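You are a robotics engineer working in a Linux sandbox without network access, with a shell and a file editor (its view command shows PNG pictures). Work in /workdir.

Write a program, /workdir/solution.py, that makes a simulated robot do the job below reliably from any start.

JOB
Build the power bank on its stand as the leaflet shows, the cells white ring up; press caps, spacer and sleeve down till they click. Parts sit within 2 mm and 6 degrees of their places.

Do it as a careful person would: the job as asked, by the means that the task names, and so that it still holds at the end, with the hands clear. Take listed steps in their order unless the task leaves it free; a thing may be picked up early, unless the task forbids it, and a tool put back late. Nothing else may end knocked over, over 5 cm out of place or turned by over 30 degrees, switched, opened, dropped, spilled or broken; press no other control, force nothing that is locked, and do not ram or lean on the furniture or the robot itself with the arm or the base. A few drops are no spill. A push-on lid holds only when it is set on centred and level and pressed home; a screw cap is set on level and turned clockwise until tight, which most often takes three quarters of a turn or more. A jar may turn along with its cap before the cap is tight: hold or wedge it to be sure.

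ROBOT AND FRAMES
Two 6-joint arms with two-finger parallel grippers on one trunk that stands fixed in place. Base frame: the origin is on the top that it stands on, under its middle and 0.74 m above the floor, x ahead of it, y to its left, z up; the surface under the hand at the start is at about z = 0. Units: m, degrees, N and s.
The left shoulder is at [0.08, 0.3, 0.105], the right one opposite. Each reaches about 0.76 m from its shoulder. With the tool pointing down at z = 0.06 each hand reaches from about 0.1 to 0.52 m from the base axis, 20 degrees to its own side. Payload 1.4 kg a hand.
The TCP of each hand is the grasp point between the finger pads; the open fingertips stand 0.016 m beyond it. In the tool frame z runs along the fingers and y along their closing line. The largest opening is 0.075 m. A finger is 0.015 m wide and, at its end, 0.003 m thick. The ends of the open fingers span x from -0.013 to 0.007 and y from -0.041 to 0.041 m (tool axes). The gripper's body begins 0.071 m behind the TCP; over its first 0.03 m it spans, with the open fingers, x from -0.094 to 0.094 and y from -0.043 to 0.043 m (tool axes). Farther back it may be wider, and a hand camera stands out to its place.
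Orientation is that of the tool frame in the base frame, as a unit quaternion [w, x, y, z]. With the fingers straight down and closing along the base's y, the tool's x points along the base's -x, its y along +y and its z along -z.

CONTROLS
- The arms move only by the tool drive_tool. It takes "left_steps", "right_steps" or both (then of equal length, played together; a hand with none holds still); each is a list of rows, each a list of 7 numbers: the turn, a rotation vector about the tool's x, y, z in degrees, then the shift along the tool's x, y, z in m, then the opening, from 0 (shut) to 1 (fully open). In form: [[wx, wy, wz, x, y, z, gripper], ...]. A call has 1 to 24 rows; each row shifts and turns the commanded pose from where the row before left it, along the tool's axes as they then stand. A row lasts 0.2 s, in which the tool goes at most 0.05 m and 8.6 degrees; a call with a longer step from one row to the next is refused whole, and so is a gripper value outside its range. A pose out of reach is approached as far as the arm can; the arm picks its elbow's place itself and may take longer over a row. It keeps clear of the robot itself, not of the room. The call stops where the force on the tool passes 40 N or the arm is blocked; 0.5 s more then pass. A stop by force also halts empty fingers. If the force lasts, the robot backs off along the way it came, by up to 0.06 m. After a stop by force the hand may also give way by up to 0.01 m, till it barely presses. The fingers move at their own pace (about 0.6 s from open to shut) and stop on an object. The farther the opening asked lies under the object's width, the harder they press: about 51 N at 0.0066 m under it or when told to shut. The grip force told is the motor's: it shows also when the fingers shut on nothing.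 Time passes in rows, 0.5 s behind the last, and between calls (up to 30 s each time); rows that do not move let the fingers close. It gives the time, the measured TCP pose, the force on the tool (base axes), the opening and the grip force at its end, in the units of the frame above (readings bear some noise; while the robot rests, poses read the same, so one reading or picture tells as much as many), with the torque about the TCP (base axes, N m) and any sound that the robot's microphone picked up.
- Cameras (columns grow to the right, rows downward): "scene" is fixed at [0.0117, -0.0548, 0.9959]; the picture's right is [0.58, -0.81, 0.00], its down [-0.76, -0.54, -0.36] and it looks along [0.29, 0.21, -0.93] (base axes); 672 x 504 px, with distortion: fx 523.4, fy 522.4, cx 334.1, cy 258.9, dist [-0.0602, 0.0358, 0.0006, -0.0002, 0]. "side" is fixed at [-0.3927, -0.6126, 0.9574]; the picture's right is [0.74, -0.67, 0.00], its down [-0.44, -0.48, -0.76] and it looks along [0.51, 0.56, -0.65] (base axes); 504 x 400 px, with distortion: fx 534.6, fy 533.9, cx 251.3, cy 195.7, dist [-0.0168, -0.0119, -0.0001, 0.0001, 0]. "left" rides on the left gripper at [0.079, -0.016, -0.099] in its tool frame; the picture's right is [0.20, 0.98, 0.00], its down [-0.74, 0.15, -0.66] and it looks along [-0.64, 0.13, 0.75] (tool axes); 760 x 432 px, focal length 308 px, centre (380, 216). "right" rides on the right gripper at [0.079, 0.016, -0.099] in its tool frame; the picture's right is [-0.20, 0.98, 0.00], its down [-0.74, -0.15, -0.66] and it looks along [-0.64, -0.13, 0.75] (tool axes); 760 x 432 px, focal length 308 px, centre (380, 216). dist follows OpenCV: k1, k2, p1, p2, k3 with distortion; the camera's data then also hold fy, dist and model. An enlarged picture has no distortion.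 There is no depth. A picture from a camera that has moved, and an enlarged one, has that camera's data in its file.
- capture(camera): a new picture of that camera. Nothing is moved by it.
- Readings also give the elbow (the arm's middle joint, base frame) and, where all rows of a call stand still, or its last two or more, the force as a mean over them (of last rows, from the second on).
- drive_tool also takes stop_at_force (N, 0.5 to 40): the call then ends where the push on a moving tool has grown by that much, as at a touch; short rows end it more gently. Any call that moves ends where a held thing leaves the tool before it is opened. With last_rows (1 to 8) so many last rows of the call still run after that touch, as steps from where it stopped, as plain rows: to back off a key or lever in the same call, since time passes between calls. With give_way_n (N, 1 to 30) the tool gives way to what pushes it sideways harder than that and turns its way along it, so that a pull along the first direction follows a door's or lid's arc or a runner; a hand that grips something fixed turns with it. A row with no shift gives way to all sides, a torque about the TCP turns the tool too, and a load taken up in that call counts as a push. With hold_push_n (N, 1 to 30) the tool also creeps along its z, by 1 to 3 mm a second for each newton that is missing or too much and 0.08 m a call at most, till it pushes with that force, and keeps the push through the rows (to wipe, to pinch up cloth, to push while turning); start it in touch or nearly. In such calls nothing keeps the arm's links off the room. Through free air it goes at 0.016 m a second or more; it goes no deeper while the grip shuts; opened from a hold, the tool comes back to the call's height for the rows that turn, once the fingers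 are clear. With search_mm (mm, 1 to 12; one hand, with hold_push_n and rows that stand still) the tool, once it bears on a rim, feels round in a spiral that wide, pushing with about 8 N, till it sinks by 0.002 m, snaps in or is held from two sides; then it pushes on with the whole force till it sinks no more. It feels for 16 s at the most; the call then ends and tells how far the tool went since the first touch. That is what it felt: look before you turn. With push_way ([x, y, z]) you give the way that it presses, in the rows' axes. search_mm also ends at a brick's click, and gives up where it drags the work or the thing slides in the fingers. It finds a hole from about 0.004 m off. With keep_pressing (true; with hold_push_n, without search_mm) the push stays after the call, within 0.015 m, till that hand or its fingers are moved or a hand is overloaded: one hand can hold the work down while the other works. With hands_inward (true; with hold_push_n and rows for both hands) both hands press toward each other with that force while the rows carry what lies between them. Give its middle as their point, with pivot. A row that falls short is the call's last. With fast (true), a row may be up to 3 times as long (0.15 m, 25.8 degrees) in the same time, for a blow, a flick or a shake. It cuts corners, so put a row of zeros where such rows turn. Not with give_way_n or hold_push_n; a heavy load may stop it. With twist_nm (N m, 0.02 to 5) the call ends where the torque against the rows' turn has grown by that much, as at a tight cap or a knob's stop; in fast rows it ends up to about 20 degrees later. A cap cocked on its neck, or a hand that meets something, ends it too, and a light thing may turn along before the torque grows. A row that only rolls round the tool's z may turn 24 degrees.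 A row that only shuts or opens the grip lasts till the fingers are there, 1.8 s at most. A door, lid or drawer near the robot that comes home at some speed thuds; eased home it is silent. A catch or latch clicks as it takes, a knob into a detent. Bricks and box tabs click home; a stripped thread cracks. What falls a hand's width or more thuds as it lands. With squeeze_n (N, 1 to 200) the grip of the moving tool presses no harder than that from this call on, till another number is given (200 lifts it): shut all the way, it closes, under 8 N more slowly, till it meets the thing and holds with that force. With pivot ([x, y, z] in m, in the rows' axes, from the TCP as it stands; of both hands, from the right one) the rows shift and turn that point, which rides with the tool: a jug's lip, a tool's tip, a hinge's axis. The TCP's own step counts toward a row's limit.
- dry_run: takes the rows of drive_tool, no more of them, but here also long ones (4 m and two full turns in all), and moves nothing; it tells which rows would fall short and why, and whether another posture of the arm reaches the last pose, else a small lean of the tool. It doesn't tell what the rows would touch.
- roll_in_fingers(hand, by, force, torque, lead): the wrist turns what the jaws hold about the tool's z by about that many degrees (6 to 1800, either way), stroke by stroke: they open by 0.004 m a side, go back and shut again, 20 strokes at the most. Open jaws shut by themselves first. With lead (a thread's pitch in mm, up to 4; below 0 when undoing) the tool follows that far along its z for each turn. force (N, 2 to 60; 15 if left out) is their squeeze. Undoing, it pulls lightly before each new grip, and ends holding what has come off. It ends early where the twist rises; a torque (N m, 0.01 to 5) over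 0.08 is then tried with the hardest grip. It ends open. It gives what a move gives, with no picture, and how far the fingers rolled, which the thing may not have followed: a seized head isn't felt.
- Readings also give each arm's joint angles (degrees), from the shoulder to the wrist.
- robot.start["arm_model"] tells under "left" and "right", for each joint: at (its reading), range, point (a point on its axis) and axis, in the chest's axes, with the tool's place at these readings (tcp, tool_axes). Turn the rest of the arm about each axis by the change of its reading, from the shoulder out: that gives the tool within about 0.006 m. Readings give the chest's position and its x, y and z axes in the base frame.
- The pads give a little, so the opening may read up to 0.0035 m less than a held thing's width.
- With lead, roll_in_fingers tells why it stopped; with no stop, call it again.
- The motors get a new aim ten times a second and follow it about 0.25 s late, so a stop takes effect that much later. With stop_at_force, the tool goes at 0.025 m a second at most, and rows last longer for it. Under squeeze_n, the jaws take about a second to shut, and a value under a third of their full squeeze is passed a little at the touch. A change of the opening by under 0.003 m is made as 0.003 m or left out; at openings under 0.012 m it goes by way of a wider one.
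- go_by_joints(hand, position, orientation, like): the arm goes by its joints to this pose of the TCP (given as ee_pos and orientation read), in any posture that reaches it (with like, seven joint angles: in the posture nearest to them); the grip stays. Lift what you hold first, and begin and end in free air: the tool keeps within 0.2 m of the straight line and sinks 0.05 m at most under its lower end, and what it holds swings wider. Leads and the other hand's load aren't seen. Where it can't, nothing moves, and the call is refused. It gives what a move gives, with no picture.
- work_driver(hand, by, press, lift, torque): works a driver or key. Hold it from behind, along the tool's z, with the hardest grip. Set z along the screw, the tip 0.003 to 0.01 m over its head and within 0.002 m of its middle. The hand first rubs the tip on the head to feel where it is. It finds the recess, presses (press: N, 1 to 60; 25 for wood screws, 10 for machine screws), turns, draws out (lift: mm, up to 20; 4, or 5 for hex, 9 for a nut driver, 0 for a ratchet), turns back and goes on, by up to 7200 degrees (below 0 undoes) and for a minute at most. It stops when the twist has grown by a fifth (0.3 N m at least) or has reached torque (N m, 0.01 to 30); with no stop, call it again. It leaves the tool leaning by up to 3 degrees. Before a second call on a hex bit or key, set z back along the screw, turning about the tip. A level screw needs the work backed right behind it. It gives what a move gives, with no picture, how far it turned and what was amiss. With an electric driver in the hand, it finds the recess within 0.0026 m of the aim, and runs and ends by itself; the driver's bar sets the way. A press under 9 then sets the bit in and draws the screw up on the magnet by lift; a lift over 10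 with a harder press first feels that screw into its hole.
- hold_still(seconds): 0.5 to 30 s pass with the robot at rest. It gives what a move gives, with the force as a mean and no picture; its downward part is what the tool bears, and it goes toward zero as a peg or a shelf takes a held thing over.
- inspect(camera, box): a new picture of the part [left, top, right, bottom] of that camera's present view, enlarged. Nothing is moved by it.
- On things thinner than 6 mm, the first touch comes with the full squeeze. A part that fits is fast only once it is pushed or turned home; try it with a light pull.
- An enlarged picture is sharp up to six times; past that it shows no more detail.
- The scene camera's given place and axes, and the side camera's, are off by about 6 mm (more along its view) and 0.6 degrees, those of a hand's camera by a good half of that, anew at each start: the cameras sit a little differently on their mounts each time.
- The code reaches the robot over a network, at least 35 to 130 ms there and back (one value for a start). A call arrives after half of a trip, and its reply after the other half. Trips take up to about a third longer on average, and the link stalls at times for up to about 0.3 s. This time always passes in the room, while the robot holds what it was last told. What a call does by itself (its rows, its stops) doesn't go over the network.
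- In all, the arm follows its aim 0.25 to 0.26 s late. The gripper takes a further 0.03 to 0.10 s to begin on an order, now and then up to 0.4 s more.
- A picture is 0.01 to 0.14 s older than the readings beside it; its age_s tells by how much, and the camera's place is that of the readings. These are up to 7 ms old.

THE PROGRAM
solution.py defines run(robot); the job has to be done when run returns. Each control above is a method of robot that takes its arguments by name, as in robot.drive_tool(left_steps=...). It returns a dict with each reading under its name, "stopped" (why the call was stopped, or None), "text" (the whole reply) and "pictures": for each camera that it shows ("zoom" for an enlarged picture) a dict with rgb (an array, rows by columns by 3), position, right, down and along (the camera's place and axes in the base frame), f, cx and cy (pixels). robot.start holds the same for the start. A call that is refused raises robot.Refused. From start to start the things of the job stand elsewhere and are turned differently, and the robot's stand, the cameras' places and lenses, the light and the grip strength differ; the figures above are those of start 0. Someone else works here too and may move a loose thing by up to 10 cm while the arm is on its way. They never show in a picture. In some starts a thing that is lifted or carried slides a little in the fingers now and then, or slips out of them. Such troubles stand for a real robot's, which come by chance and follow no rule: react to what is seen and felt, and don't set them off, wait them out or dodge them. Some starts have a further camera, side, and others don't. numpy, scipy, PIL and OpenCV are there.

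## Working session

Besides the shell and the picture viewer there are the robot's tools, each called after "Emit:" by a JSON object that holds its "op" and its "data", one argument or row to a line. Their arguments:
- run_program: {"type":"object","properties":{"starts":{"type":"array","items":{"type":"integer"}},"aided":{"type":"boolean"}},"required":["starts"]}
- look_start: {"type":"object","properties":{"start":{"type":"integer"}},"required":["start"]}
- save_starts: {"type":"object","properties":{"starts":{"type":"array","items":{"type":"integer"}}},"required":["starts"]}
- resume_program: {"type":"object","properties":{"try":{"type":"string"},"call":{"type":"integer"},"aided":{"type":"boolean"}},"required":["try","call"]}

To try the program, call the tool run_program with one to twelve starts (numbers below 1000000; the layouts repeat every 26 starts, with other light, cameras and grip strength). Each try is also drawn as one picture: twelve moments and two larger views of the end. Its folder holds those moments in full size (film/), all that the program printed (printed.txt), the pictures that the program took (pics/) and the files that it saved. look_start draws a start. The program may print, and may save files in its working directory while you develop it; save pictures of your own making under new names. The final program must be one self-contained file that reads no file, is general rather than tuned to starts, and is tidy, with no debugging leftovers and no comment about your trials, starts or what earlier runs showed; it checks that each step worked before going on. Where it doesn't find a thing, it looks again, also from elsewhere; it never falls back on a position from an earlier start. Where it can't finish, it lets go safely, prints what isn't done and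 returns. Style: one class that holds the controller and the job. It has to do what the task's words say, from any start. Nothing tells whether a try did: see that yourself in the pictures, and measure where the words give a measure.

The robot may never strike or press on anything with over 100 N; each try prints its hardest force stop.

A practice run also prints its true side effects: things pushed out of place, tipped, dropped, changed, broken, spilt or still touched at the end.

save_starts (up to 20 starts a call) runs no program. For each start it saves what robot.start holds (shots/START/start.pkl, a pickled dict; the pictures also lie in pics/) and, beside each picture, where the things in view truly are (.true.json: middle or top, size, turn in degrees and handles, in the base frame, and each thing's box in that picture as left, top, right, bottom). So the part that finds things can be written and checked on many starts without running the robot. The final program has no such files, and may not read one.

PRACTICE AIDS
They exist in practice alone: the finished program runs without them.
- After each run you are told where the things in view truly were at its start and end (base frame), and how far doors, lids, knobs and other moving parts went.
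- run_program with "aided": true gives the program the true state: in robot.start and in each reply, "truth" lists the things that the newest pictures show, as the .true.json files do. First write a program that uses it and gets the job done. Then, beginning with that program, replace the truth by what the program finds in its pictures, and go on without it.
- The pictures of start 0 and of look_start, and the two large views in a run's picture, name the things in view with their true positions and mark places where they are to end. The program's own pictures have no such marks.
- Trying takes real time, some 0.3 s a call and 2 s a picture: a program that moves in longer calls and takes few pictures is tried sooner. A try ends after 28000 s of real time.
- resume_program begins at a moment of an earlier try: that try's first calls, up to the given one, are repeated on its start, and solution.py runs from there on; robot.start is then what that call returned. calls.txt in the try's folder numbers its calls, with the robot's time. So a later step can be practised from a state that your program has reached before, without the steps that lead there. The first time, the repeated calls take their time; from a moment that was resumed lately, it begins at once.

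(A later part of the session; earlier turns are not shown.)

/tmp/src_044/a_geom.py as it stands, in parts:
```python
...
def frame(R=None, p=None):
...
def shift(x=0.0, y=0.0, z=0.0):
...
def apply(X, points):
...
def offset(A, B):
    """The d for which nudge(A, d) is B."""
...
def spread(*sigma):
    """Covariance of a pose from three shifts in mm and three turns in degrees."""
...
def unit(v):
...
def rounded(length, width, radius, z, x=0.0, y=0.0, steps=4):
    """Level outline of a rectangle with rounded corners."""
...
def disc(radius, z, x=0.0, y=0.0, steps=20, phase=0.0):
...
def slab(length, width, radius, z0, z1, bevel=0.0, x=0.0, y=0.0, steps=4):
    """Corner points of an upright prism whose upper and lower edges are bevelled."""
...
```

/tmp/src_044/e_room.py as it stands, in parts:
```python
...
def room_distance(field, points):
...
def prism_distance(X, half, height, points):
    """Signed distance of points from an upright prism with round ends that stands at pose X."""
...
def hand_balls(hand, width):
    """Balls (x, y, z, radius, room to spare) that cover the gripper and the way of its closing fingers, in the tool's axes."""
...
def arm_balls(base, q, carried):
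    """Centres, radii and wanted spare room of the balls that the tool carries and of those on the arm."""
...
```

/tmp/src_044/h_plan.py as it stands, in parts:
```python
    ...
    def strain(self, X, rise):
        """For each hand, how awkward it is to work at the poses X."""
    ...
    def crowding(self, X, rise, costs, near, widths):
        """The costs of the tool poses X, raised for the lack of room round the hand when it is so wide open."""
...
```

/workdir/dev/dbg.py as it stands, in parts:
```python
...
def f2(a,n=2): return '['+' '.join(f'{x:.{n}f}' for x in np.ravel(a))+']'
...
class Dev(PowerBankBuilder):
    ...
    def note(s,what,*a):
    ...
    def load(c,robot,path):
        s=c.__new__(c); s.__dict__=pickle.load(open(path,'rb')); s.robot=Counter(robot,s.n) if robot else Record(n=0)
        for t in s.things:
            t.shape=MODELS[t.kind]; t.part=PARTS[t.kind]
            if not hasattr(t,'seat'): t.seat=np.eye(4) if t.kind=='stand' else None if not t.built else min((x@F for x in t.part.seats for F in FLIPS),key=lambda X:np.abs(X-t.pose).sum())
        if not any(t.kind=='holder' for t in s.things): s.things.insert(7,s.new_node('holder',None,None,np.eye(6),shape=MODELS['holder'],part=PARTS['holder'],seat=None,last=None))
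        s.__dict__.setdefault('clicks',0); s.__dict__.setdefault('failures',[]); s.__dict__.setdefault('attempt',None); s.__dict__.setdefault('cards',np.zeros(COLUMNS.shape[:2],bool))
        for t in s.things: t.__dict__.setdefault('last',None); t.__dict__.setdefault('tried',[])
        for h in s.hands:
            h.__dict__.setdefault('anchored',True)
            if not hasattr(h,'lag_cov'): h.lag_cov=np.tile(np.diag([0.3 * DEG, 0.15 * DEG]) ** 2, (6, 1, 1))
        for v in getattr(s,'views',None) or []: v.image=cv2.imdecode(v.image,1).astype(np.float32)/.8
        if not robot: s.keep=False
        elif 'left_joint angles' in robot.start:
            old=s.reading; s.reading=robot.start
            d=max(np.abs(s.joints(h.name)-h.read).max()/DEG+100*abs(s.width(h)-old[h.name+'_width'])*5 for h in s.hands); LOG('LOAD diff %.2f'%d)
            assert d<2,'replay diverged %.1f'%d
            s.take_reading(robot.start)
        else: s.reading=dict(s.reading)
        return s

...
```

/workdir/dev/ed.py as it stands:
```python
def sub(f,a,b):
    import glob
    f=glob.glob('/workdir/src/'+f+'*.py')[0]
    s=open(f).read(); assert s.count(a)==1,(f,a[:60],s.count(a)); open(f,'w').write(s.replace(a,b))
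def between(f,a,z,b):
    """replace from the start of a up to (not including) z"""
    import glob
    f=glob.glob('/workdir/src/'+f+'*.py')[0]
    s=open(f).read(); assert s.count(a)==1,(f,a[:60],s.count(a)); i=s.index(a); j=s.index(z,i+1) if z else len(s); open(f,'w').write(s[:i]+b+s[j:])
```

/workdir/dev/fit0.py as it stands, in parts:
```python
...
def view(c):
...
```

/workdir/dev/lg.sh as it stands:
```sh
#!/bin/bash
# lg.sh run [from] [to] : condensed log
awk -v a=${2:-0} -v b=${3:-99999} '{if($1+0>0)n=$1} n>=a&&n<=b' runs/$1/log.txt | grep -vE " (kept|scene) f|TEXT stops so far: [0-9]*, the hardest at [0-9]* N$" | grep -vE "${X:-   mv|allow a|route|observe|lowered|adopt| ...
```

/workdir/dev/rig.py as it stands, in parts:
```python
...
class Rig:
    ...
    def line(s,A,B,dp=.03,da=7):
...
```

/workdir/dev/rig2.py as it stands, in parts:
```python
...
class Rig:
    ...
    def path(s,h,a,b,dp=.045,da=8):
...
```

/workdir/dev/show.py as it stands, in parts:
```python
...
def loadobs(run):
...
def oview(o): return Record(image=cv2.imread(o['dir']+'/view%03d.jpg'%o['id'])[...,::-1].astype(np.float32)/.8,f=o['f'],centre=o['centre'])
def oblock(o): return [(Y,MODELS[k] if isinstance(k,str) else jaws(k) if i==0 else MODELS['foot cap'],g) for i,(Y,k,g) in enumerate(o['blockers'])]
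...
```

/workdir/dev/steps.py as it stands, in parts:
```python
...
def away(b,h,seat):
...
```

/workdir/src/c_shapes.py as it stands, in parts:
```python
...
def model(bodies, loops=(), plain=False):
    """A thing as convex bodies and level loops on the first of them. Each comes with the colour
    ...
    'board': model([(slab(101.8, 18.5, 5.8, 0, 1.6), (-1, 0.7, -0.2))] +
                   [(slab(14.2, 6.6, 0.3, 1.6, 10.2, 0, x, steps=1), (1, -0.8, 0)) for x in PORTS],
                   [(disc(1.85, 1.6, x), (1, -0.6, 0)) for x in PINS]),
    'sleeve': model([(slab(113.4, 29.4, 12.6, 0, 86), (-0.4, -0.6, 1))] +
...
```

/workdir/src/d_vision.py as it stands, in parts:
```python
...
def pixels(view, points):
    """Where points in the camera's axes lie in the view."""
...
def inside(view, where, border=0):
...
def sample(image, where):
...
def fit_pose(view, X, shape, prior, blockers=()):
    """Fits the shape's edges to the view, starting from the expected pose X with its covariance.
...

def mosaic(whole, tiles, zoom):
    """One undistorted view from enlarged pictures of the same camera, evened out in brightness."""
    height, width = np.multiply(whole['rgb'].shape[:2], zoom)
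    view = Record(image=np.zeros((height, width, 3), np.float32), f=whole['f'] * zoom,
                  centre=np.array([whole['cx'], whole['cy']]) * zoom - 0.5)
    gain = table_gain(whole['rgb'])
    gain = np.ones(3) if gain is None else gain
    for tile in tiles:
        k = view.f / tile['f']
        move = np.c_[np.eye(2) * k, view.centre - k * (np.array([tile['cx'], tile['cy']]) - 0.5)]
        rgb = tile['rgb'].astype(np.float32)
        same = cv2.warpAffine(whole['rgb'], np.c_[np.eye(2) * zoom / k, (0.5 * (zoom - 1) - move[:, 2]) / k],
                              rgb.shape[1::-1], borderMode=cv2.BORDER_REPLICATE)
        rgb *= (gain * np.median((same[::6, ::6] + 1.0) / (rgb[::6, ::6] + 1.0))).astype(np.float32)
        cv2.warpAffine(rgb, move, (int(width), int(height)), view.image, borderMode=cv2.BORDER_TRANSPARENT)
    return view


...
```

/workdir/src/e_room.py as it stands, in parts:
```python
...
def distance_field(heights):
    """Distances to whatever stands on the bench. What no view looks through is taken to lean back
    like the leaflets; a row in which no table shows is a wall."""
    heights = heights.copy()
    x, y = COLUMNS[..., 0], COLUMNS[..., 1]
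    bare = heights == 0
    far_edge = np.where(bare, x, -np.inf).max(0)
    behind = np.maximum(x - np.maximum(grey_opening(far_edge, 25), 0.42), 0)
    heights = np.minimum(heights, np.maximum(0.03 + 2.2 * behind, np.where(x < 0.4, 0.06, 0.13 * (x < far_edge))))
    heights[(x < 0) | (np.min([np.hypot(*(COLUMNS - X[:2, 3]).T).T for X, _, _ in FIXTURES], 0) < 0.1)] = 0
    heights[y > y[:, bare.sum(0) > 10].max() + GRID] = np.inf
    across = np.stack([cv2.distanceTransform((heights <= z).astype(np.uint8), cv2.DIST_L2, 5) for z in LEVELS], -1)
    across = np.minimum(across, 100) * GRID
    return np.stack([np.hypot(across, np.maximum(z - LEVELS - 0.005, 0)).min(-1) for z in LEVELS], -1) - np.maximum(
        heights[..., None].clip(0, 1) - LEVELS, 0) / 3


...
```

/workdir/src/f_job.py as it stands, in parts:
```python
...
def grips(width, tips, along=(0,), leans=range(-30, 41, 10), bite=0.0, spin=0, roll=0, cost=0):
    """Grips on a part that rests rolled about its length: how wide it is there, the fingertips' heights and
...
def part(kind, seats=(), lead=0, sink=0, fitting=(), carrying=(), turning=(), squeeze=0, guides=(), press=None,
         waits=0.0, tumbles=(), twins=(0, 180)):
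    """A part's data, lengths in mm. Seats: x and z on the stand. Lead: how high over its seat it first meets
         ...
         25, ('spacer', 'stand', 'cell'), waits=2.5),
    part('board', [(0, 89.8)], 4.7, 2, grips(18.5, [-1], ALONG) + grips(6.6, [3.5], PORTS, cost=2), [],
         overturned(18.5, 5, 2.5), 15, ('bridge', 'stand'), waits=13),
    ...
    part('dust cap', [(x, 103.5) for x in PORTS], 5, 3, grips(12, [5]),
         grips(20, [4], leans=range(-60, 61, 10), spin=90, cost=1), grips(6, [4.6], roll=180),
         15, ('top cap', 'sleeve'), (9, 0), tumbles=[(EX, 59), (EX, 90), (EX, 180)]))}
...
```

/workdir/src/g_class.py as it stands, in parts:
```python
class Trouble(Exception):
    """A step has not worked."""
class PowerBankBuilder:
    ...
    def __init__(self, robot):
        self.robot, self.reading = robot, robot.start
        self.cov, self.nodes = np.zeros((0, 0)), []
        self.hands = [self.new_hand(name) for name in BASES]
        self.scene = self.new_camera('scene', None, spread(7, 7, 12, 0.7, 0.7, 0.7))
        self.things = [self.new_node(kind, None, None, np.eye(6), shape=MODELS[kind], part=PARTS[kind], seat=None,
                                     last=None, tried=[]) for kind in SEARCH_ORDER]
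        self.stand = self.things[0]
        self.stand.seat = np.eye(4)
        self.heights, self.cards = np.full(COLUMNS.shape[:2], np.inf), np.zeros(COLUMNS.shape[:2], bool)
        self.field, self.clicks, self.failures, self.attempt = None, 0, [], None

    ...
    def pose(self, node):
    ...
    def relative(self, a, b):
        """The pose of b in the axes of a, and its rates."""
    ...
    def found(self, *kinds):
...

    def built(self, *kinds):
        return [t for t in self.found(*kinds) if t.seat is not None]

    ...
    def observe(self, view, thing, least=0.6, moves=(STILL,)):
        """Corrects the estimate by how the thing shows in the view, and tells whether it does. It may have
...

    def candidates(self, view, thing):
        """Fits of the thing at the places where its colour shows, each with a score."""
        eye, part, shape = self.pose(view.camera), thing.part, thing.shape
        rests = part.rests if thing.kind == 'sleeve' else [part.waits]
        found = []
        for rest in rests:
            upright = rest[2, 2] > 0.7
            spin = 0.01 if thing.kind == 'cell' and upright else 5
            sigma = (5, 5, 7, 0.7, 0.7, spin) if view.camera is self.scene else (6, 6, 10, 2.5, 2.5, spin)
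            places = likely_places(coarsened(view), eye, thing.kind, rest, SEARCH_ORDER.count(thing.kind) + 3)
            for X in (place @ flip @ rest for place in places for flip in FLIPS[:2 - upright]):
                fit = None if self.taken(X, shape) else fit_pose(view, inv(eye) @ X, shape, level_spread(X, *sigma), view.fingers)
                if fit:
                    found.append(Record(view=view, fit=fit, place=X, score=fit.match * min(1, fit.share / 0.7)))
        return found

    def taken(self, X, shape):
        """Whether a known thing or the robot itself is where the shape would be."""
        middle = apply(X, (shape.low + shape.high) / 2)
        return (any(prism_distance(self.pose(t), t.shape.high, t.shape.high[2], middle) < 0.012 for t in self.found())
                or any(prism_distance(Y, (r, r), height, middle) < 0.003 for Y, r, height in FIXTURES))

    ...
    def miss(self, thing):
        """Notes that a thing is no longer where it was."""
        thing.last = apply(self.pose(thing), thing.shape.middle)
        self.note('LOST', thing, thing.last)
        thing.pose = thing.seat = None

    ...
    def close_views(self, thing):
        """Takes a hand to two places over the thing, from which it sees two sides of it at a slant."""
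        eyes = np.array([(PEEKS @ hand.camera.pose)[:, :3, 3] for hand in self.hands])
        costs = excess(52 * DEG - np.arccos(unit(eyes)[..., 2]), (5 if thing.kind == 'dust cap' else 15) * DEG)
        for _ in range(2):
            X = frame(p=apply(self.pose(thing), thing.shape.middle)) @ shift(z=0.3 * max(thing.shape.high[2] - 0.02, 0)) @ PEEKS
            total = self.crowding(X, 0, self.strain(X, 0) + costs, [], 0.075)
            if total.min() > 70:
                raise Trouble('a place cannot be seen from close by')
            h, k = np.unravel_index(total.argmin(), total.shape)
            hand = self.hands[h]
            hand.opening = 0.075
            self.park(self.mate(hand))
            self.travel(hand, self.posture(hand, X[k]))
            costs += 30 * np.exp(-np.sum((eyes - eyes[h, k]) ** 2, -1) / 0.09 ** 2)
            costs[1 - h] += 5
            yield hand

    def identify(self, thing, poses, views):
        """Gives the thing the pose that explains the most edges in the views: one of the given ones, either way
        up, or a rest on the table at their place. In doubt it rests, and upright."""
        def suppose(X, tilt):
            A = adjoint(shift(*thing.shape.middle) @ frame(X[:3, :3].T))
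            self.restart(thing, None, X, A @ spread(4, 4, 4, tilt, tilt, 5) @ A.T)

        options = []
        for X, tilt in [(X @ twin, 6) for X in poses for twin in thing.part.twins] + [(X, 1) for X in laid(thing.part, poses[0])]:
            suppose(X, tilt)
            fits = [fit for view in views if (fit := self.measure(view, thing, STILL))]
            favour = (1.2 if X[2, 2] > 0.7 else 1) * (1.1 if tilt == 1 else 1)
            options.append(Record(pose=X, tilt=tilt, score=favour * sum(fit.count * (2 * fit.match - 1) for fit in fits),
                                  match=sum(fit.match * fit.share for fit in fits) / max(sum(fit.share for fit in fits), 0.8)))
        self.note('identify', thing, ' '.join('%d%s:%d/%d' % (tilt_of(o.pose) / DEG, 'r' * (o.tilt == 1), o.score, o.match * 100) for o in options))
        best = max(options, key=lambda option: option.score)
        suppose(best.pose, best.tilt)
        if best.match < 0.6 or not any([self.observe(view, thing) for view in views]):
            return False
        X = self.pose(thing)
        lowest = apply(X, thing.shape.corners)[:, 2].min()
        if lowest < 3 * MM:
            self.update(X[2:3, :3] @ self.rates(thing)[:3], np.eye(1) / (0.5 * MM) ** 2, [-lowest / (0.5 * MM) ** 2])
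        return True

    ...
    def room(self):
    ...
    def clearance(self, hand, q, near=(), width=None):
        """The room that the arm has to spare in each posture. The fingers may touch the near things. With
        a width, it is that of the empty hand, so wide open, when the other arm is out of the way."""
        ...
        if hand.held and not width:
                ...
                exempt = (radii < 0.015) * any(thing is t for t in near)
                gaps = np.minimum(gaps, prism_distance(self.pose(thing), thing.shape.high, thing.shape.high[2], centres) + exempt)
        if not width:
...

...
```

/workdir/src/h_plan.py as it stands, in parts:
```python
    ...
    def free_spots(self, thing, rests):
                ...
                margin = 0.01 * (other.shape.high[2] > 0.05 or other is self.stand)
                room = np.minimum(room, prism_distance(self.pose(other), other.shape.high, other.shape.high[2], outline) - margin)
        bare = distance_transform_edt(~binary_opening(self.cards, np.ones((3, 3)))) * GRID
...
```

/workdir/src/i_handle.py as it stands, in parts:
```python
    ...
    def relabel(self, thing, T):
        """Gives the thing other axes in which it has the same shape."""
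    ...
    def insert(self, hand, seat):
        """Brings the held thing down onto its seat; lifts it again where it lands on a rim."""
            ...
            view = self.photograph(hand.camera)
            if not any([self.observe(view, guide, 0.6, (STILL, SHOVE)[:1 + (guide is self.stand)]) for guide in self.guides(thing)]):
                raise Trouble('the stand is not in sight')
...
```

View /workdir/v/a.png

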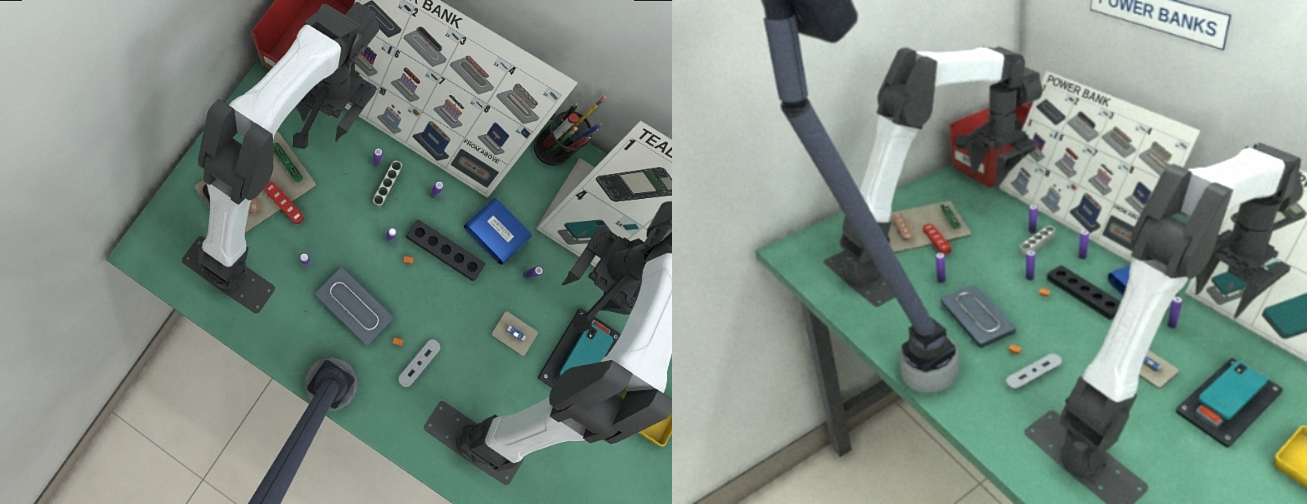

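```bash
cd /workdir && export OMP_NUM_THREADS=1; python3 - <<'E'
from sys import path; path.insert(0,'dev')
from mock import *
b=Dev.load(None,'runs/045_start6/state_close295.pkl')
y=COLUMNS[...,1]; bare=b.heights==0
print('wall y',y[:, bare.sum(0) > 10].max()+GRID, [ (round(COLUMNS[i,0,0],2), round(y[i][bare[i]].max(),3)) for i in range(5,100,8) if bare[i].any()])
h=b.hands[0]; print(h.error.sum(0)/DEG)
for q in ([53,-11,42,66,-4,-15],[53,-9,44,63,-4,-15],[51,-15,39,71,-4,-17]):
    q=np.array(q)*DEG; c,r,s=arm_balls(h.base,q+h.error.sum(0),hand_balls(h,.06)); d=room_distance(b.room(),c)-r
    k=np.argsort(d)[:3]; print([(f2(c[i]*1e3,0),round(r[i]*1e3),round(d[i]*1e3)) for i in k], b.clearance(h,q,width=.06))
V=Dev.load(None,'runs/045_start6/state_search36.pkl').views; v=V[-1]; eye=b.pose(b.scene)
g=np.stack(np.meshgrid(np.arange(.56,.36,-.0005),np.arange(.6,-.15,-.001)),-1)[...,::-1]; P=np.dstack([g,np.zeros(g.shape[:2])])
im=np.clip(sample(v.image,pixels(v,apply(inv(eye),P)))[...,::-1],0,255).astype(np.uint8).copy()
for k in range(0,400,40): cv2.line(im,(k,0),(k,20),(0,0,255)); cv2.putText(im,'%d'%(560-k/2),(k,35),0,.4,(0,0,255))
cv2.imwrite('v/a.png',np.hstack([im,cv2.resize(cv2.imread('runs/045_start6/film/09_535s.png'),(1000,750))]))
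E
```

```text
wall y 0.544000000000001 [(np.float64(-0.07), np.float64(0.52)), (np.float64(-0.02), np.float64(0.532)), (np.float64(0.03), np.float64(0.532)), (np.float64(0.07), np.float64(0.202)), (np.float64(0.12), np.float64(0.418)), (np.float64(0.17), np.float64(0.538)), (np.float64(0.22), np.float64(0.538)), (np.float64(0.27), np.float64(0.538)), (np.float64(0.31), np.float64(0.538)), (np.float64(0.36), np.float64(0.538)), (np.float64(0.41), np.float64(0.538)), (np.float64(0.46), np.float64(0.538))]
[-0.221  1.185 -0.393  2.287  1.46  -0.814]
[('[212 500 206]', 48, 2), ('[131 422 59]', 3, 7), ('[128 413 51]', 2, 10)] -0.0029716049890818035
[('[213 501 190]', 48, 1), ('[127 421 58]', 6, 2), ('[132 435 55]', 6, 3)] -0.004282008537289125
[('[214 489 233]', 48, 13), ('[129 399 67]', 2, 25), ('[132 408 75]', 2, 25)] 0.008248886788975335
```

View /workdir/v/a.png

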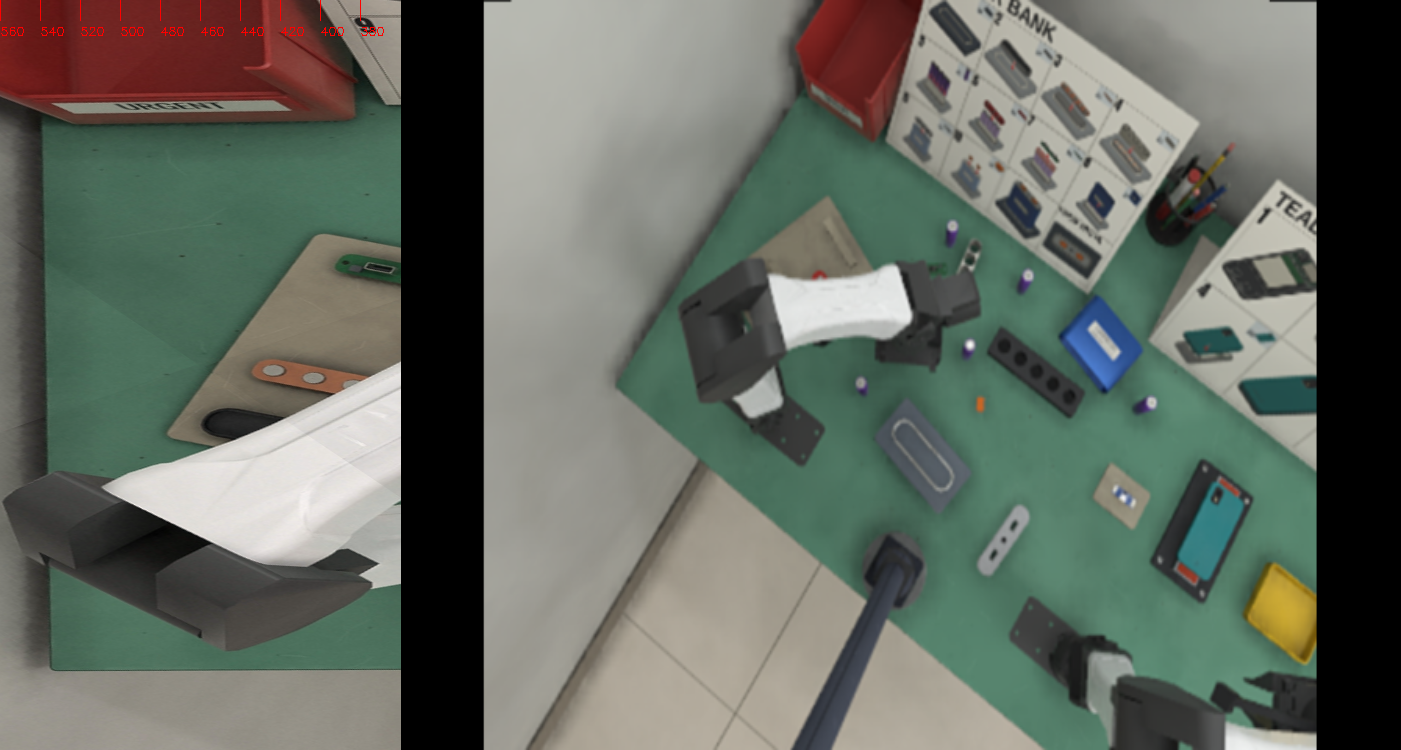

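```bash
cd /workdir && X="SNAP|adopt|identify|route" W=170 dev/lg.sh 045_start5 211 219;  X="SNAP|adopt|identify|route" W=170 dev/lg.sh 045_start5 133 147 | grep -v "^13[0-2]"; export OMP_NUM_THREADS=1; python3 dev/show.py 045_start5 215,136 "cols=2,gamma=.7"
```

```text
211 observe plate left f307 OK m1.00 s1.00 [-0.7 -0.1 0.4 0.0 0.3 0.8]
   TRUTH plate [236 337 2] z [0.0, 0.003] yaw -90.0 tilt 0 | est [231 338 2] yaw 91 tilt 0
211 PLAN board [392 580 13] tilt 0 left w18 skew [0 0] tip [0 0 -1] lean -0 roll -0 cost 0.8 seat 0/1
212    mv l 12 t327 d [1.7 48.9 -84.6 22.8 19.0 -1.0] miss [0.06 -0.07 0.14 0.01 0.03 -0.30] F [-3.2 -4.1 -1.9]
213 observe board left f307 OK m0.99 s1.00 [1.0 1.1 -0.5 -0.1 0.3 0.1]
214    mv l 5 t329 d [0.2 -0.6 7.8 -7.2 -0.2 0.5] miss [0.00 0.48 -0.02 -0.07 -0.23 0.04] F [2.3 3.2 0.2]
215 observe board left f597 OK m0.88 s1.00 [-0.6 -1.1 2.4 -0.3 0.3 0.0]
216    mv l 7 t331 d [-0.0 -0.3 4.4 -4.7 -0.0 -0.0] miss [0.02 0.27 -0.64 0.36 0.15 0.05] F [1.3 2.2 0.4]
216 lowered [-1.19 -0.42 -0.81 -0.07 -0.13 0.02]
217    mv l 13 t334 d [0.0 0.1 0.0 0.0 0.0 0.0] miss [0.00 -0.11 0.10 -0.10 0.00 0.00] F [-0.5 -0.3 -0.2]
217 lowered [-1.17 -0.40 -0.37 -0.07 -0.13 0.02]
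218 width board 5.10
134    mv l 31 t199 d [-0.8 6.3 1.0 -7.8 15.7 -148.0] miss [-0.28 0.10 0.35 -0.46 0.26 -0.08] F [-0.7 0.3 0.2]
135 observe plate left f307 OK m0.98 s1.00 [-1.2 -0.5 1.3 -0.1 -0.3 -0.0]
136    mv l 3 t201 d [-0.1 0.7 3.1 -4.0 -0.2 -0.2] miss [0.12 0.00 -0.27 0.37 -0.10 -0.33] F [0.2 0.7 0.6]
137 observe plate left f578 OK m0.97 s1.00 [-0.5 -0.4 0.4 -0.1 -0.1 0.1]
138    mv l 7 t203 d [-0.2 1.2 2.8 -4.1 0.1 0.2] miss [0.23 -0.36 -0.52 0.64 0.09 0.34] F [0.0 1.3 6.0]
138 lowered [-1.58 0.20 -3.60 0.16 -0.22 0.10]
139    mv l 13 t206 d [0.0 0.9 0.0 0.0 0.0 0.0] miss [0.10 -0.70 -0.20 0.30 -0.10 0.00] F [-1.9 0.0 5.3]
139 lowered [-1.53 0.50 -3.74 -0.02 0.04 0.00]
140    mv l 13 t210 d [0.0 0.9 0.0 0.0 0.0 0.0] miss [0.00 -0.74 -0.20 0.10 0.00 0.00] F [-2.7 0.5 7.1]
140 lowered [-1.83 0.09 -3.73 -0.10 0.10 0.00]
141    mv l 13 t213 d [0.0 0.9 0.0 0.0 0.0 0.0] miss [0.00 -0.33 -0.60 0.70 -0.10 0.00] F [-2.6 0.7 7.7]
141 lowered [-1.48 0.06 -3.93 -0.60 0.60 0.01]
142    mv l 13 t216 d [0.0 1.0 0.0 0.0 0.0 0.0] miss [0.30 -0.39 -0.60 0.50 -0.10 0.10] F [-2.1 0.4 7.3]
142 lowered [-2.80 0.05 -4.02 -0.94 0.99 -0.20]
143    mv l 13 t219 d [0.0 1.0 0.0 0.0 0.0 0.0] miss [0.20 -0.31 -0.60 0.60 -0.40 0.20] F [-3.3 -0.3 9.0]
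143 lowered [-2.70 -0.19 -3.96 -1.25 1.74 -0.21]
144    mv l 13 t223 d [0.0 1.0 0.0 0.0 0.0 0.0] miss [0.10 -0.39 -0.60 0.60 -0.20 0.00] F [-2.2 0.2 7.4]
144 lowered [-2.77 -0.54 -4.17 -1.60 2.26 -0.31]
145    mv l 13 t226 d [0.0 1.0 0.0 0.0 0.0 0.0] miss [0.20 -0.34 -0.70 0.80 -0.30 0.20] F [-1.9 1.0 7.9]
146 width plate 15.90Traceback (most recent call last):
  File "/workdir/dev/show.py", line 25, in <module>
    a=sys.argv; show(a[1],[int(x) for x in a[2].split(',')],**eval('dict(%s)'%(a[3] if len(a)>3 else '')))
                ~~~~^^^^^^^^^^^^^^^^^^^^^^^^^^^^^^^^^^^^^^^^^^^^^^^^^^^^^^^^^^^^^^^^^^^^^^^^^^^^^^^^^^^^^^
  File "/workdir/dev/show.py", line 16, in show
    L=[o for o in O if o['n']==n and o['kind'] in MODELS]; v=oview(L[0]); L=[o for o in L if o['id']==L[0]['id']]
                                                                   ~^^^
IndexError: list index out of range
```

View /workdir/v/a.png

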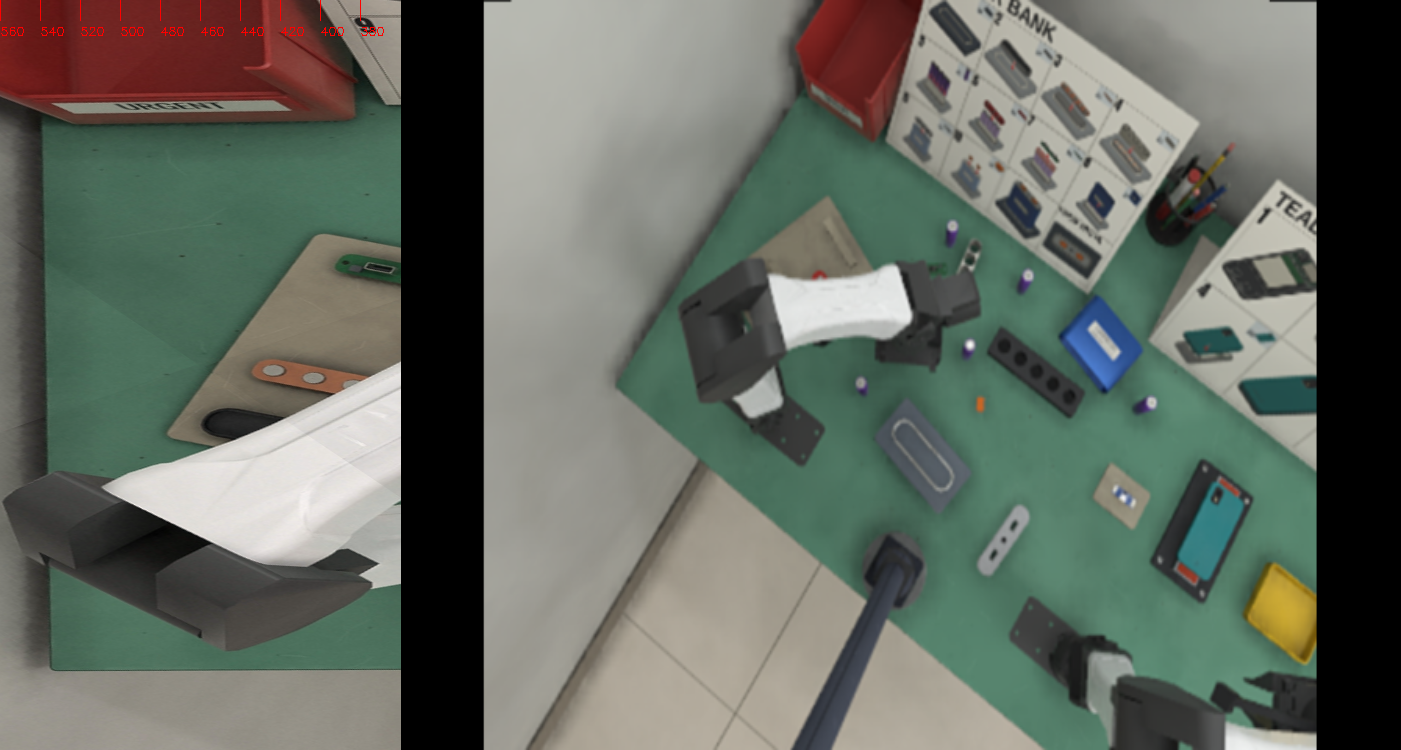

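```bash
cd /workdir && export OMP_NUM_THREADS=1; cat > /tmp/v3.py <<'E'
import sys; sys.path.insert(0,'/workdir/dev')
from show import *
O=[]
for r in sorted(glob.glob('runs/03[4-9]*')+glob.glob('runs/04*')):
    try: O+=[o for o in loadobs(r) if o['kind']=='board' and o['good'] and o['fit'].share>.4]
    except Exception as e: pass
seen=set(); O=[o for o in O[::-1] if (o['dir'],o['id']) not in seen and not seen.add((o['dir'],o['id']))]
print(len(O))
def mk(top=10.2,op=(12.6,5.0),outer=(1,-.8,0),rim=None,L=14.2,W=6.6):
    return model([(slab(101.8, 18.5, 5.8, 0, 1.6), (-1, 0.7, -0.2))] + [(slab(L, W, 0.3, 1.6, top, 0, x, steps=1), outer) for x in PORTS],
      [(disc(1.85, 1.6, x), (1, -0.6, 0)) for x in PINS]+[(rounded(*op,.1,top,x,steps=1),DARK) for x in PORTS if op]+[(rounded(L,W,.3,top,x,steps=1),rim) for x in PORTS if rim])
V={'old':mk(op=None),'open':mk(),'open,noouter':mk(outer=None),'rim':mk(outer=None,rim=LIGHT),'rim13.9':mk(outer=None,rim=LIGHT,L=13.9,W=6.3,op=(12.8,5.2)),'rim10.5':mk(10.5,outer=None,rim=LIGHT)}
R={k:[] for k in V}
for o in O:
    v=oview(o); bl=oblock(o)
    for k,m in V.items():
        f=fit_pose(v,o['fit'].pose,m,spread(1.5,1.5,1.5,1.5,1,1),bl)
        R[k].append([f.match,*offset(o['Z'],f.pose)/np.array([MM]*3+[DEG]*3)] if f else [np.nan]*7)
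for name,sel in (('wide',lambda o:o['f']<400 and not o['held']),('zoom',lambda o:o['f']>400 and not o['held'] and not o['built']),('held',lambda o:o['held']),('built',lambda o:o['built'])):
    s=np.array([sel(o) for o in O]); print(name,s.sum())
    for k in V:
        r=np.array(R[k])[s]; print('  %-13s'%k,'m %.2f p10 %.2f'%(np.nanmean(r[:,0]),np.nanpercentile(r[:,0],10)),'med',np.nanmedian(r[:,1:],0).round(2),'sd',np.nanstd(r[:,1:],0).round(2))
E
python3 /tmp/v3.py; python3 dev/show.py 045_start5 213,215 "cols=2,gamma=.7"
```

```text
125
wide 66
  old           m 0.77 p10 0.61 med [ 0.06  0.1  -0.2  -0.04  0.12 -0.03] sd [1.09 1.39 1.47 0.76 0.42 0.28]
  open          m 0.80 p10 0.66 med [ 0.07  0.06 -0.26  0.2   0.12 -0.07] sd [1.09 1.39 1.37 0.65 0.35 0.28]
  open,noouter  m 0.86 p10 0.71 med [ 0.01  0.14 -0.36  0.21  0.07 -0.06] sd [1.09 1.39 1.43 0.65 0.41 0.29]
  rim           m 0.76 p10 0.61 med [ 0.01  0.13 -0.33  0.16  0.06 -0.06] sd [1.09 1.4  1.35 0.62 0.35 0.29]
  rim13.9       m 0.74 p10 0.60 med [ 0.03  0.14 -0.36  0.03  0.09 -0.04] sd [1.1  1.4  1.37 0.67 0.37 0.29]
  rim10.5       m 0.76 p10 0.61 med [ 0.02  0.16 -0.36  0.13  0.06 -0.05] sd [1.1  1.4  1.42 0.57 0.37 0.28]
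zoom 30
  old           m 0.83 p10 0.69 med [-0.72 -0.18  0.94  0.09  0.75  0.06] sd [1.81 0.8  2.39 4.24 1.18 0.73]
  open          m 0.83 p10 0.70 med [-0.7  -0.16  0.73  0.16  0.61  0.04] sd [1.81 0.81 2.44 4.23 1.12 0.74]
  open,noouter  m 0.87 p10 0.75 med [-0.8  -0.2   0.88  0.16  0.85  0.06] sd [1.78 0.83 2.43 4.83 1.17 0.74]
  rim           m 0.86 p10 0.75 med [-1.08 -0.17  0.87  0.23  0.34  0.  ] sd [1.75 0.85 2.45 4.82 1.08 0.73]
  rim13.9       m 0.84 p10 0.75 med [-1.05 -0.2   0.84  0.13  0.37 -0.  ] sd [1.75 0.85 2.45 4.84 1.1  0.72]
  rim10.5       m 0.85 p10 0.75 med [-1.24 -0.17  0.91  0.41  0.34 -0.  ] sd [1.71 0.87 2.45 4.82 1.06 0.75]
held 29
  old           m 0.84 p10 0.79 med [ 0.05 -0.02 -0.07 -0.03  0.05  0.01] sd [0.54 0.07 0.46 0.41 0.33 0.16]
  open          m 0.85 p10 0.75 med [ 0.01  0.01 -0.28  0.13 -0.17 -0.03] sd [0.55 0.07 0.43 0.37 0.33 0.16]
  open,noouter  m 0.88 p10 0.80 med [-0.   -0.03 -0.17  0.28  0.08 -0.01] sd [0.55 0.07 0.47 0.37 0.34 0.16]
  rim           m 0.88 p10 0.80 med [-0.36 -0.03 -0.04  0.23 -0.37 -0.06] sd [0.54 0.07 0.42 0.35 0.25 0.16]
  rim13.9       m 0.83 p10 0.75 med [-0.38 -0.03 -0.03  0.14 -0.35 -0.06] sd [0.56 0.07 0.43 0.37 0.28 0.15]
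  rim10.5       m 0.86 p10 0.78 med [-0.46 -0.02 -0.2   0.49 -0.37 -0.06] sd [0.58 0.07 0.49 0.35 0.26 0.16]
built 6
  old           m 0.69 p10 0.55 med [ 0.02  0.06 -0.91 -0.11  0.2  -0.16] sd [0.31 0.4  0.9  1.19 0.66 0.15]
  open          m 0.75 p10 0.63 med [-0.04  0.1  -1.03 -0.04  0.07 -0.15] sd [0.23 0.35 0.82 1.05 0.59 0.09]
  open,noouter  m 0.86 p10 0.78 med [-0.13  0.13 -1.2  -0.08  0.04 -0.3 ] sd [0.2  0.29 0.76 0.97 0.72 0.12]
  rim           m 0.84 p10 0.75 med [-0.14  0.01 -0.98  0.01  0.04 -0.28] sd [0.18 0.21 0.71 0.71 0.59 0.11]
  rim13.9       m 0.79 p10 0.67 med [-0.06  0.04 -1.05 -0.23  0.05 -0.33] sd [0.21 0.21 0.68 0.83 0.62 0.16]
  rim10.5       m 0.84 p10 0.73 med [-0.14  0.09 -1.17  0.06  0.01 -0.32] sd [0.23 0.22 0.72 0.53 0.56 0.13]
```

View /workdir/v/a.png

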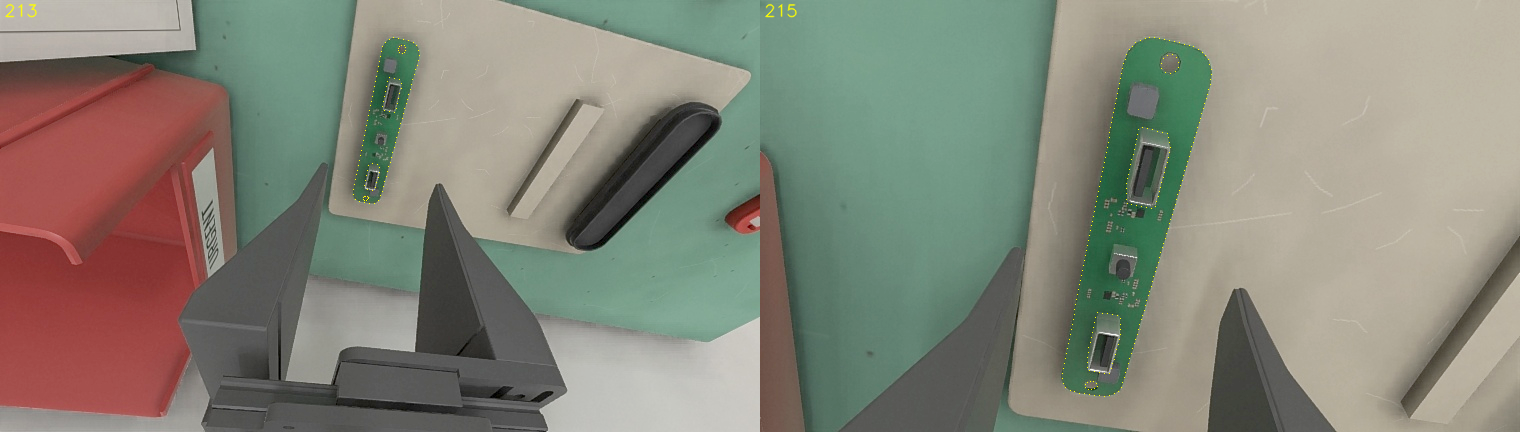

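```bash
cd /workdir && grep -h "width \(board\|plate\)" runs/*/log.txt | awk '{print $3,int($4)}' | sort | uniq -c; cat > /tmp/e4.py <<'E'
import sys; sys.path.insert(0,'/workdir/dev')
from ed import *
sub('c','''                   [(slab(14.2, 6.6, 0.3, 1.6, 10.2, 0, x, steps=1), (1, -0.8, 0)) for x in PORTS],
                   [(disc(1.85, 1.6, x), (1, -0.6, 0)) for x in PINS]),''','''                   [(slab(14.2, 6.6, 0.3, 1.6, 10.2, 0, x, steps=1), None) for x in PORTS],
                   [(disc(1.85, 1.6, x), (1, -0.6, 0)) for x in PINS] +
                   [(rounded(12.6, 5, 0.1, 10.2, x, steps=1), DARK) for x in PORTS]),''')
sub('d','''def mosaic(''','''def cell_end(view, X):
    """Which end of a cell shows where the pose X has its top: 1 for the white ring round the nub, -1 for the
    plain metal one, and 0 where it faces away."""
    where = pixels(view, apply(X, [disc(radius, 64.3) for radius in np.linspace(2.5, 5.8, 10)]))
    if unit(inv(X)[:3, 3] - EZ * 0.064)[2] < 0.2 or not inside(view, where).all():
        return 0
    white = sample(view.image, where).min(-1)
    return np.sign(np.median(np.ptp(white, axis=0)) / white.mean() - 0.15)


def mosaic(''')
sub('e','''    heights[y > y[:, bare.sum(0) > 10].max() + GRID] = np.inf''','''    heights[y > y[:, bare.sum(0) > 10].max() - GRID] = np.inf''')
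sub('g','''    def candidates(self''','''    def read_ends(self, views, cell):
        """Turns the cell's axes over where its white ring shows at the other end, and tells whether it does."""
        upright, overturned = (sum(cell_end(view, self.relative(view.camera, cell)[0] @ twin) for view in views)
                               for twin in cell.part.twins)
        self.note('ends', upright, overturned)
        if overturned > upright:
            self.relabel(cell, cell.part.twins[1])
        return overturned > upright

    def candidates(self''')
sub('g','''            total = self.crowding(X, 0, self.strain(X, 0) + costs, [], 0.075)
''','''            lines = X[0, :3, 3] - X[0, :3, :3] @ inv(PEEKS[0])[:3, 3] * 0 + np.multiply.outer(np.linspace(0.1, 0.6, 8), eyes)
            total = self.crowding(X, 0, self.strain(X, 0) + costs + 15 * screened, [], 0.075)
''')
between('g','''            X = frame(p=apply(self.pose(thing), thing.shape.middle)) @ shift(z=0.3''','''            if total.min() > 70''','''            middle = apply(self.pose(thing), thing.shape.middle) + EZ * 0.3 * max(thing.shape.high[2] - 0.02, 0)
            X, lines = frame(p=middle) @ PEEKS, middle + np.multiply.outer(np.linspace(0.1, 0.6, 10), eyes)
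            screened = np.any([self.distance(other, lines) < 0.008 for other in self.found() if other is not thing], (0, 1))
            total = self.crowding(X, 0, self.strain(X, 0) + costs + 15 * screened, [], 0.075)
''')
sub('g','''    def built(self, *kinds):''','''    def distance(self, thing, points):
        return prism_distance(self.pose(thing), thing.shape.high, thing.shape.high[2], points)

    def built(self, *kinds):''')
sub('g','prism_distance(self.pose(t), t.shape.high, t.shape.high[2], middle)','self.distance(t, middle)')
sub('g','prism_distance(self.pose(thing), thing.shape.high, thing.shape.high[2], centres)','self.distance(thing, centres)')
sub('h','prism_distance(self.pose(other), other.shape.high, other.shape.high[2], outline)','self.distance(other, outline)')
sub('g','''        X = self.pose(thing)
        lowest = apply''','''        if thing.kind == 'cell':
            self.read_ends(views, thing)
        X = self.pose(thing)
        lowest = apply''')
sub('g','''last=None, tried=[])''','''last=None, tried=[], strayed=False)''')
sub('g','''        thing.pose = thing.seat = None''','''        thing.pose, thing.seat, thing.strayed = None, None, True''')
sub('i','''            if not any([self.observe(view, guide, 0.6, (STILL, SHOVE)[''','''            if thing.kind == 'cell' and thing.strayed and self.read_ends([view], thing):
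                thing.home = None
                raise Trouble('the cell is upside down')
            if not any([self.observe(view, guide, 0.6, (STILL, SHOVE)[''')
sub('f',"grips(6, [4.6], roll=180)","grips(6, [5.6], roll=180)")
sub('f',"grips(18.5, [-1], ALONG)","grips(18.5, [-1.7], ALONG)")
E
python3 /tmp/e4.py; sed -i "s/t.__dict__.setdefault('tried',\[\])/t.__dict__.setdefault('tried',[]); t.__dict__.setdefault('strayed',False)/" dev/dbg.py; export OMP_NUM_THREADS=1;  python3 dev/idt.py | grep "board\|cell" | cut -c1-110
```

```text
      1 board 11
     17 board 18
      1 board 4
      2 board 5
      1 plate 0
      1 plate 15
     22 plate 20
      3 plate 21
start2 156 board     true (0, [13, 23]) True 0 [11 21] 0r:590/90 178:350/95
start2 324 cell      true (90, [0, 18]) True 89 [-0 19] 90r:455/96 173:-136/26 6:-348/13
start2 73 cell      true (90, [15, 38]) True 89 [17 36] 90r:491/98 0r:-464/10
start3 102 cell      true (90, [-2, 21]) True 90 [-0 18] 93:371/92 0r:-340/13
start3 195 board     true (6, [0, 12]) True 7 [-0 11] 2:702/88 177:455/91
start3 337 cell      true (90, [-3, 22]) True 90 [0 19] 91:396/94 0r:-298/19
start6 97 cell      true (90, [-3, 21]) True 90 [-1 18] 90r:420/92 0r:-373/9
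start8 159 board     true (126, [-5, 16]) True 133 [-0 17] 132:380/92 42:334/76 0r:-568/18
start8 315 cell      true (90, [-3, 21]) True 90 [-0 18] 89:393/99 0r:-370/7
start8 324 cell      true (90, [-3, 21]) False 164 [2 68] 164:-226/10 15:-388/11 90r:-418/2
start8 95 cell      true (0, [0, 65]) False 122 [1 50] 122:-118/0 90r:-138/2 57:-330/7
start5 71 cell      true (90, [-1, 20]) True 90 [0 19] 90r:394/90 121:293/86 58:285/84
start6 66 cell      true (90, [-2, 21]) True 90 [-0 18] 90r:427/92 113:246/78 66:234/75
start5 515 cell      true (90, [-3, 21]) True 90 [-0 19] 90r:434/93 114:214/72 65:158/68
start6 186 board     true (10, [0, 13]) True 170 [-2 12] 178:355/80 0r:331/68
start6 360 board     true (0, [0, 10]) True 179 [-1 10] 178:282/72 1:165/55
start6 410 cell      true (0, [0, 65]) True 0 [-0 65] 0r:476/88 175:225/82 63:-165/26
```

```bash
cd /workdir && cat > /tmp/e5.py <<'E'
import sys; sys.path.insert(0,'/workdir/dev')
from ed import *
between('g','''            options.append(Record(pose=X, tilt=tilt''','''        self.note('identify\'''','''            options.append(Record(pose=X, tilt=tilt, score=favour * sum(fit.count * max(2 * fit.match - 1, 0) for fit in fits),
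                                  match=max([fit.match * min(fit.share / 0.6, 1) for fit in fits], default=0)))
''')
sub('g','best.match < 0.6 or','best.match < 0.7 or')
sub('i','''            self.attempt = None
            self.miss(thing)''','''            self.miss(thing)''')
E
python3 /tmp/e5.py; export OMP_NUM_THREADS=1;  python3 dev/idt.py | cut -c1-110 > /tmp/idt.txt; awk '{print}' /tmp/idt.txt | grep -v "cell\|plate" | cut -c6-; grep "False" /tmp/idt.txt
```

```text
2 156 board     true (0, [13, 23]) True 0 [11 21] 0r:590/96 178:350/100
2 196 dust cap  true (0, [0, 9]) True 1 [-0 9] 0r:225/100 179r:188/100 134:100/86
2 228 bridge    true (0, [18, 33]) True 1 [17 28] 0r:1046/100 172:468/100
2 259 top cap   true (0, [0, 7]) True 4 [-0 9] 0r:739/100 173:297/100
2 291 foot cap  true (0, [5, 15]) True 0 [5 16] 0r:290/82 179r:213/75 154:127/67
2 364 spacer    true (14, [0, 47]) True 14 [-0 47] 24:662/98 155:272/98 110:113/73
3 195 board     true (6, [0, 12]) True 7 [-0 11] 2:702/93 177:455/99
3 231 sleeve    true (94, [10, 46]) True 93 [10 45] 90r:387/98 0r:0/24
3 240 dust cap  true (0, [0, 9]) True 0 [0 9] 0r:244/100 180r:203/100 59r:111/92
3 329 foot cap  true (0, [0, 10]) True 13 [3 37] 4:292/82 175:266/88
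3 383 spacer    true (0, [0, 22]) True 0 [0 23] 0r:1664/99 159:361/99 90r:200/74
3 69 dust cap  true (0, [0, 9]) True 1 [-0 9] 0r:204/97 90r:104/75 59r:83/87
6 208 dust cap  true (180, [0, 9]) True 0 [-2 8] 0r:217/100 180r:181/100 59r:62/72
6 240 bridge    true (0, [0, 15]) True 3 [0 15] 0r:752/97 173:344/97 127:307/92
6 274 top cap   true (35, [-2, 21]) True 34 [0 22] 3:712/100 162:287/98
6 285 bridge    true (0, [0, 15]) True 0 [0 11] 0r:954/100 167:373/100
6 66 dust cap  true (180, [0, 9]) True 179 [0 9] 180r:189/100 0r:182/100 42:109/83
8 159 board     true (126, [-5, 16]) True 133 [-0 17] 132:380/92 42:334/92 0r:0/26
8 189 dust cap  true (58, [-3, 12]) True 59 [-2 11] 59r:155/100 153:64/83 0r:58/65
8 221 bridge    true (0, [5, 20]) True 0 [5 15] 0r:1214/100 24:1101/99 155:513/99
8 267 foot cap  true (24, [4, 26]) True 167 [1 17] 174:311/91 0r:217/87
8 296 spacer    true (0, [0, 22]) True 0 [-0 22] 0r:1490/99 168:333/96 90r:248/76
8 306 dust cap  true (58, [-3, 12]) True 58 [-1 12] 59r:134/92 180r:52/70 90r:48/75
8 66 dust cap  true (58, [-3, 12]) True 58 [0 12] 59r:160/98 0r:60/65 179r:58/69
5 312 dust cap  true (180, [0, 9]) True 180 [-0 9] 179r:128/95 59r:44/70 77:41/67
5 417 foot cap  true (6, [5, 27]) True 5 [6 26] 0r:460/86 180r:287/78
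5 449 foot cap  true (0, [0, 10]) True 1 [-0 11] 0r:587/99 180r:397/90
5 457 dust cap  true (58, [-3, 12]) True 58 [0 12] 59r:141/89 90r:28/67 0r:9/55
5 68 dust cap  true (58, [-3, 12]) True 58 [0 13] 59r:167/97 119:48/71 90r:29/63
6 186 board     true (10, [0, 13]) True 170 [-2 12] 178:355/83 0r:331/83
6 295 dust cap  true (58, [-3, 12]) True 59 [0 13] 59r:124/84 137:0/50 0r:0/32
6 360 board     true (0, [0, 10]) True 0 [-0 11] 0r:397/88 178:282/93
6 66 dust cap  true (58, [-3, 12]) True 58 [-0 12] 59r:132/86 18:0/44 161:0/32
start8 324 cell      true (90, [-3, 21]) False 16 [9 75] 16:0/14 163:0/25 90r:0/1
start8 95 cell      true (0, [0, 65]) False 58 [25 74] 57:0/6 122:0/6 0r:0/7
```

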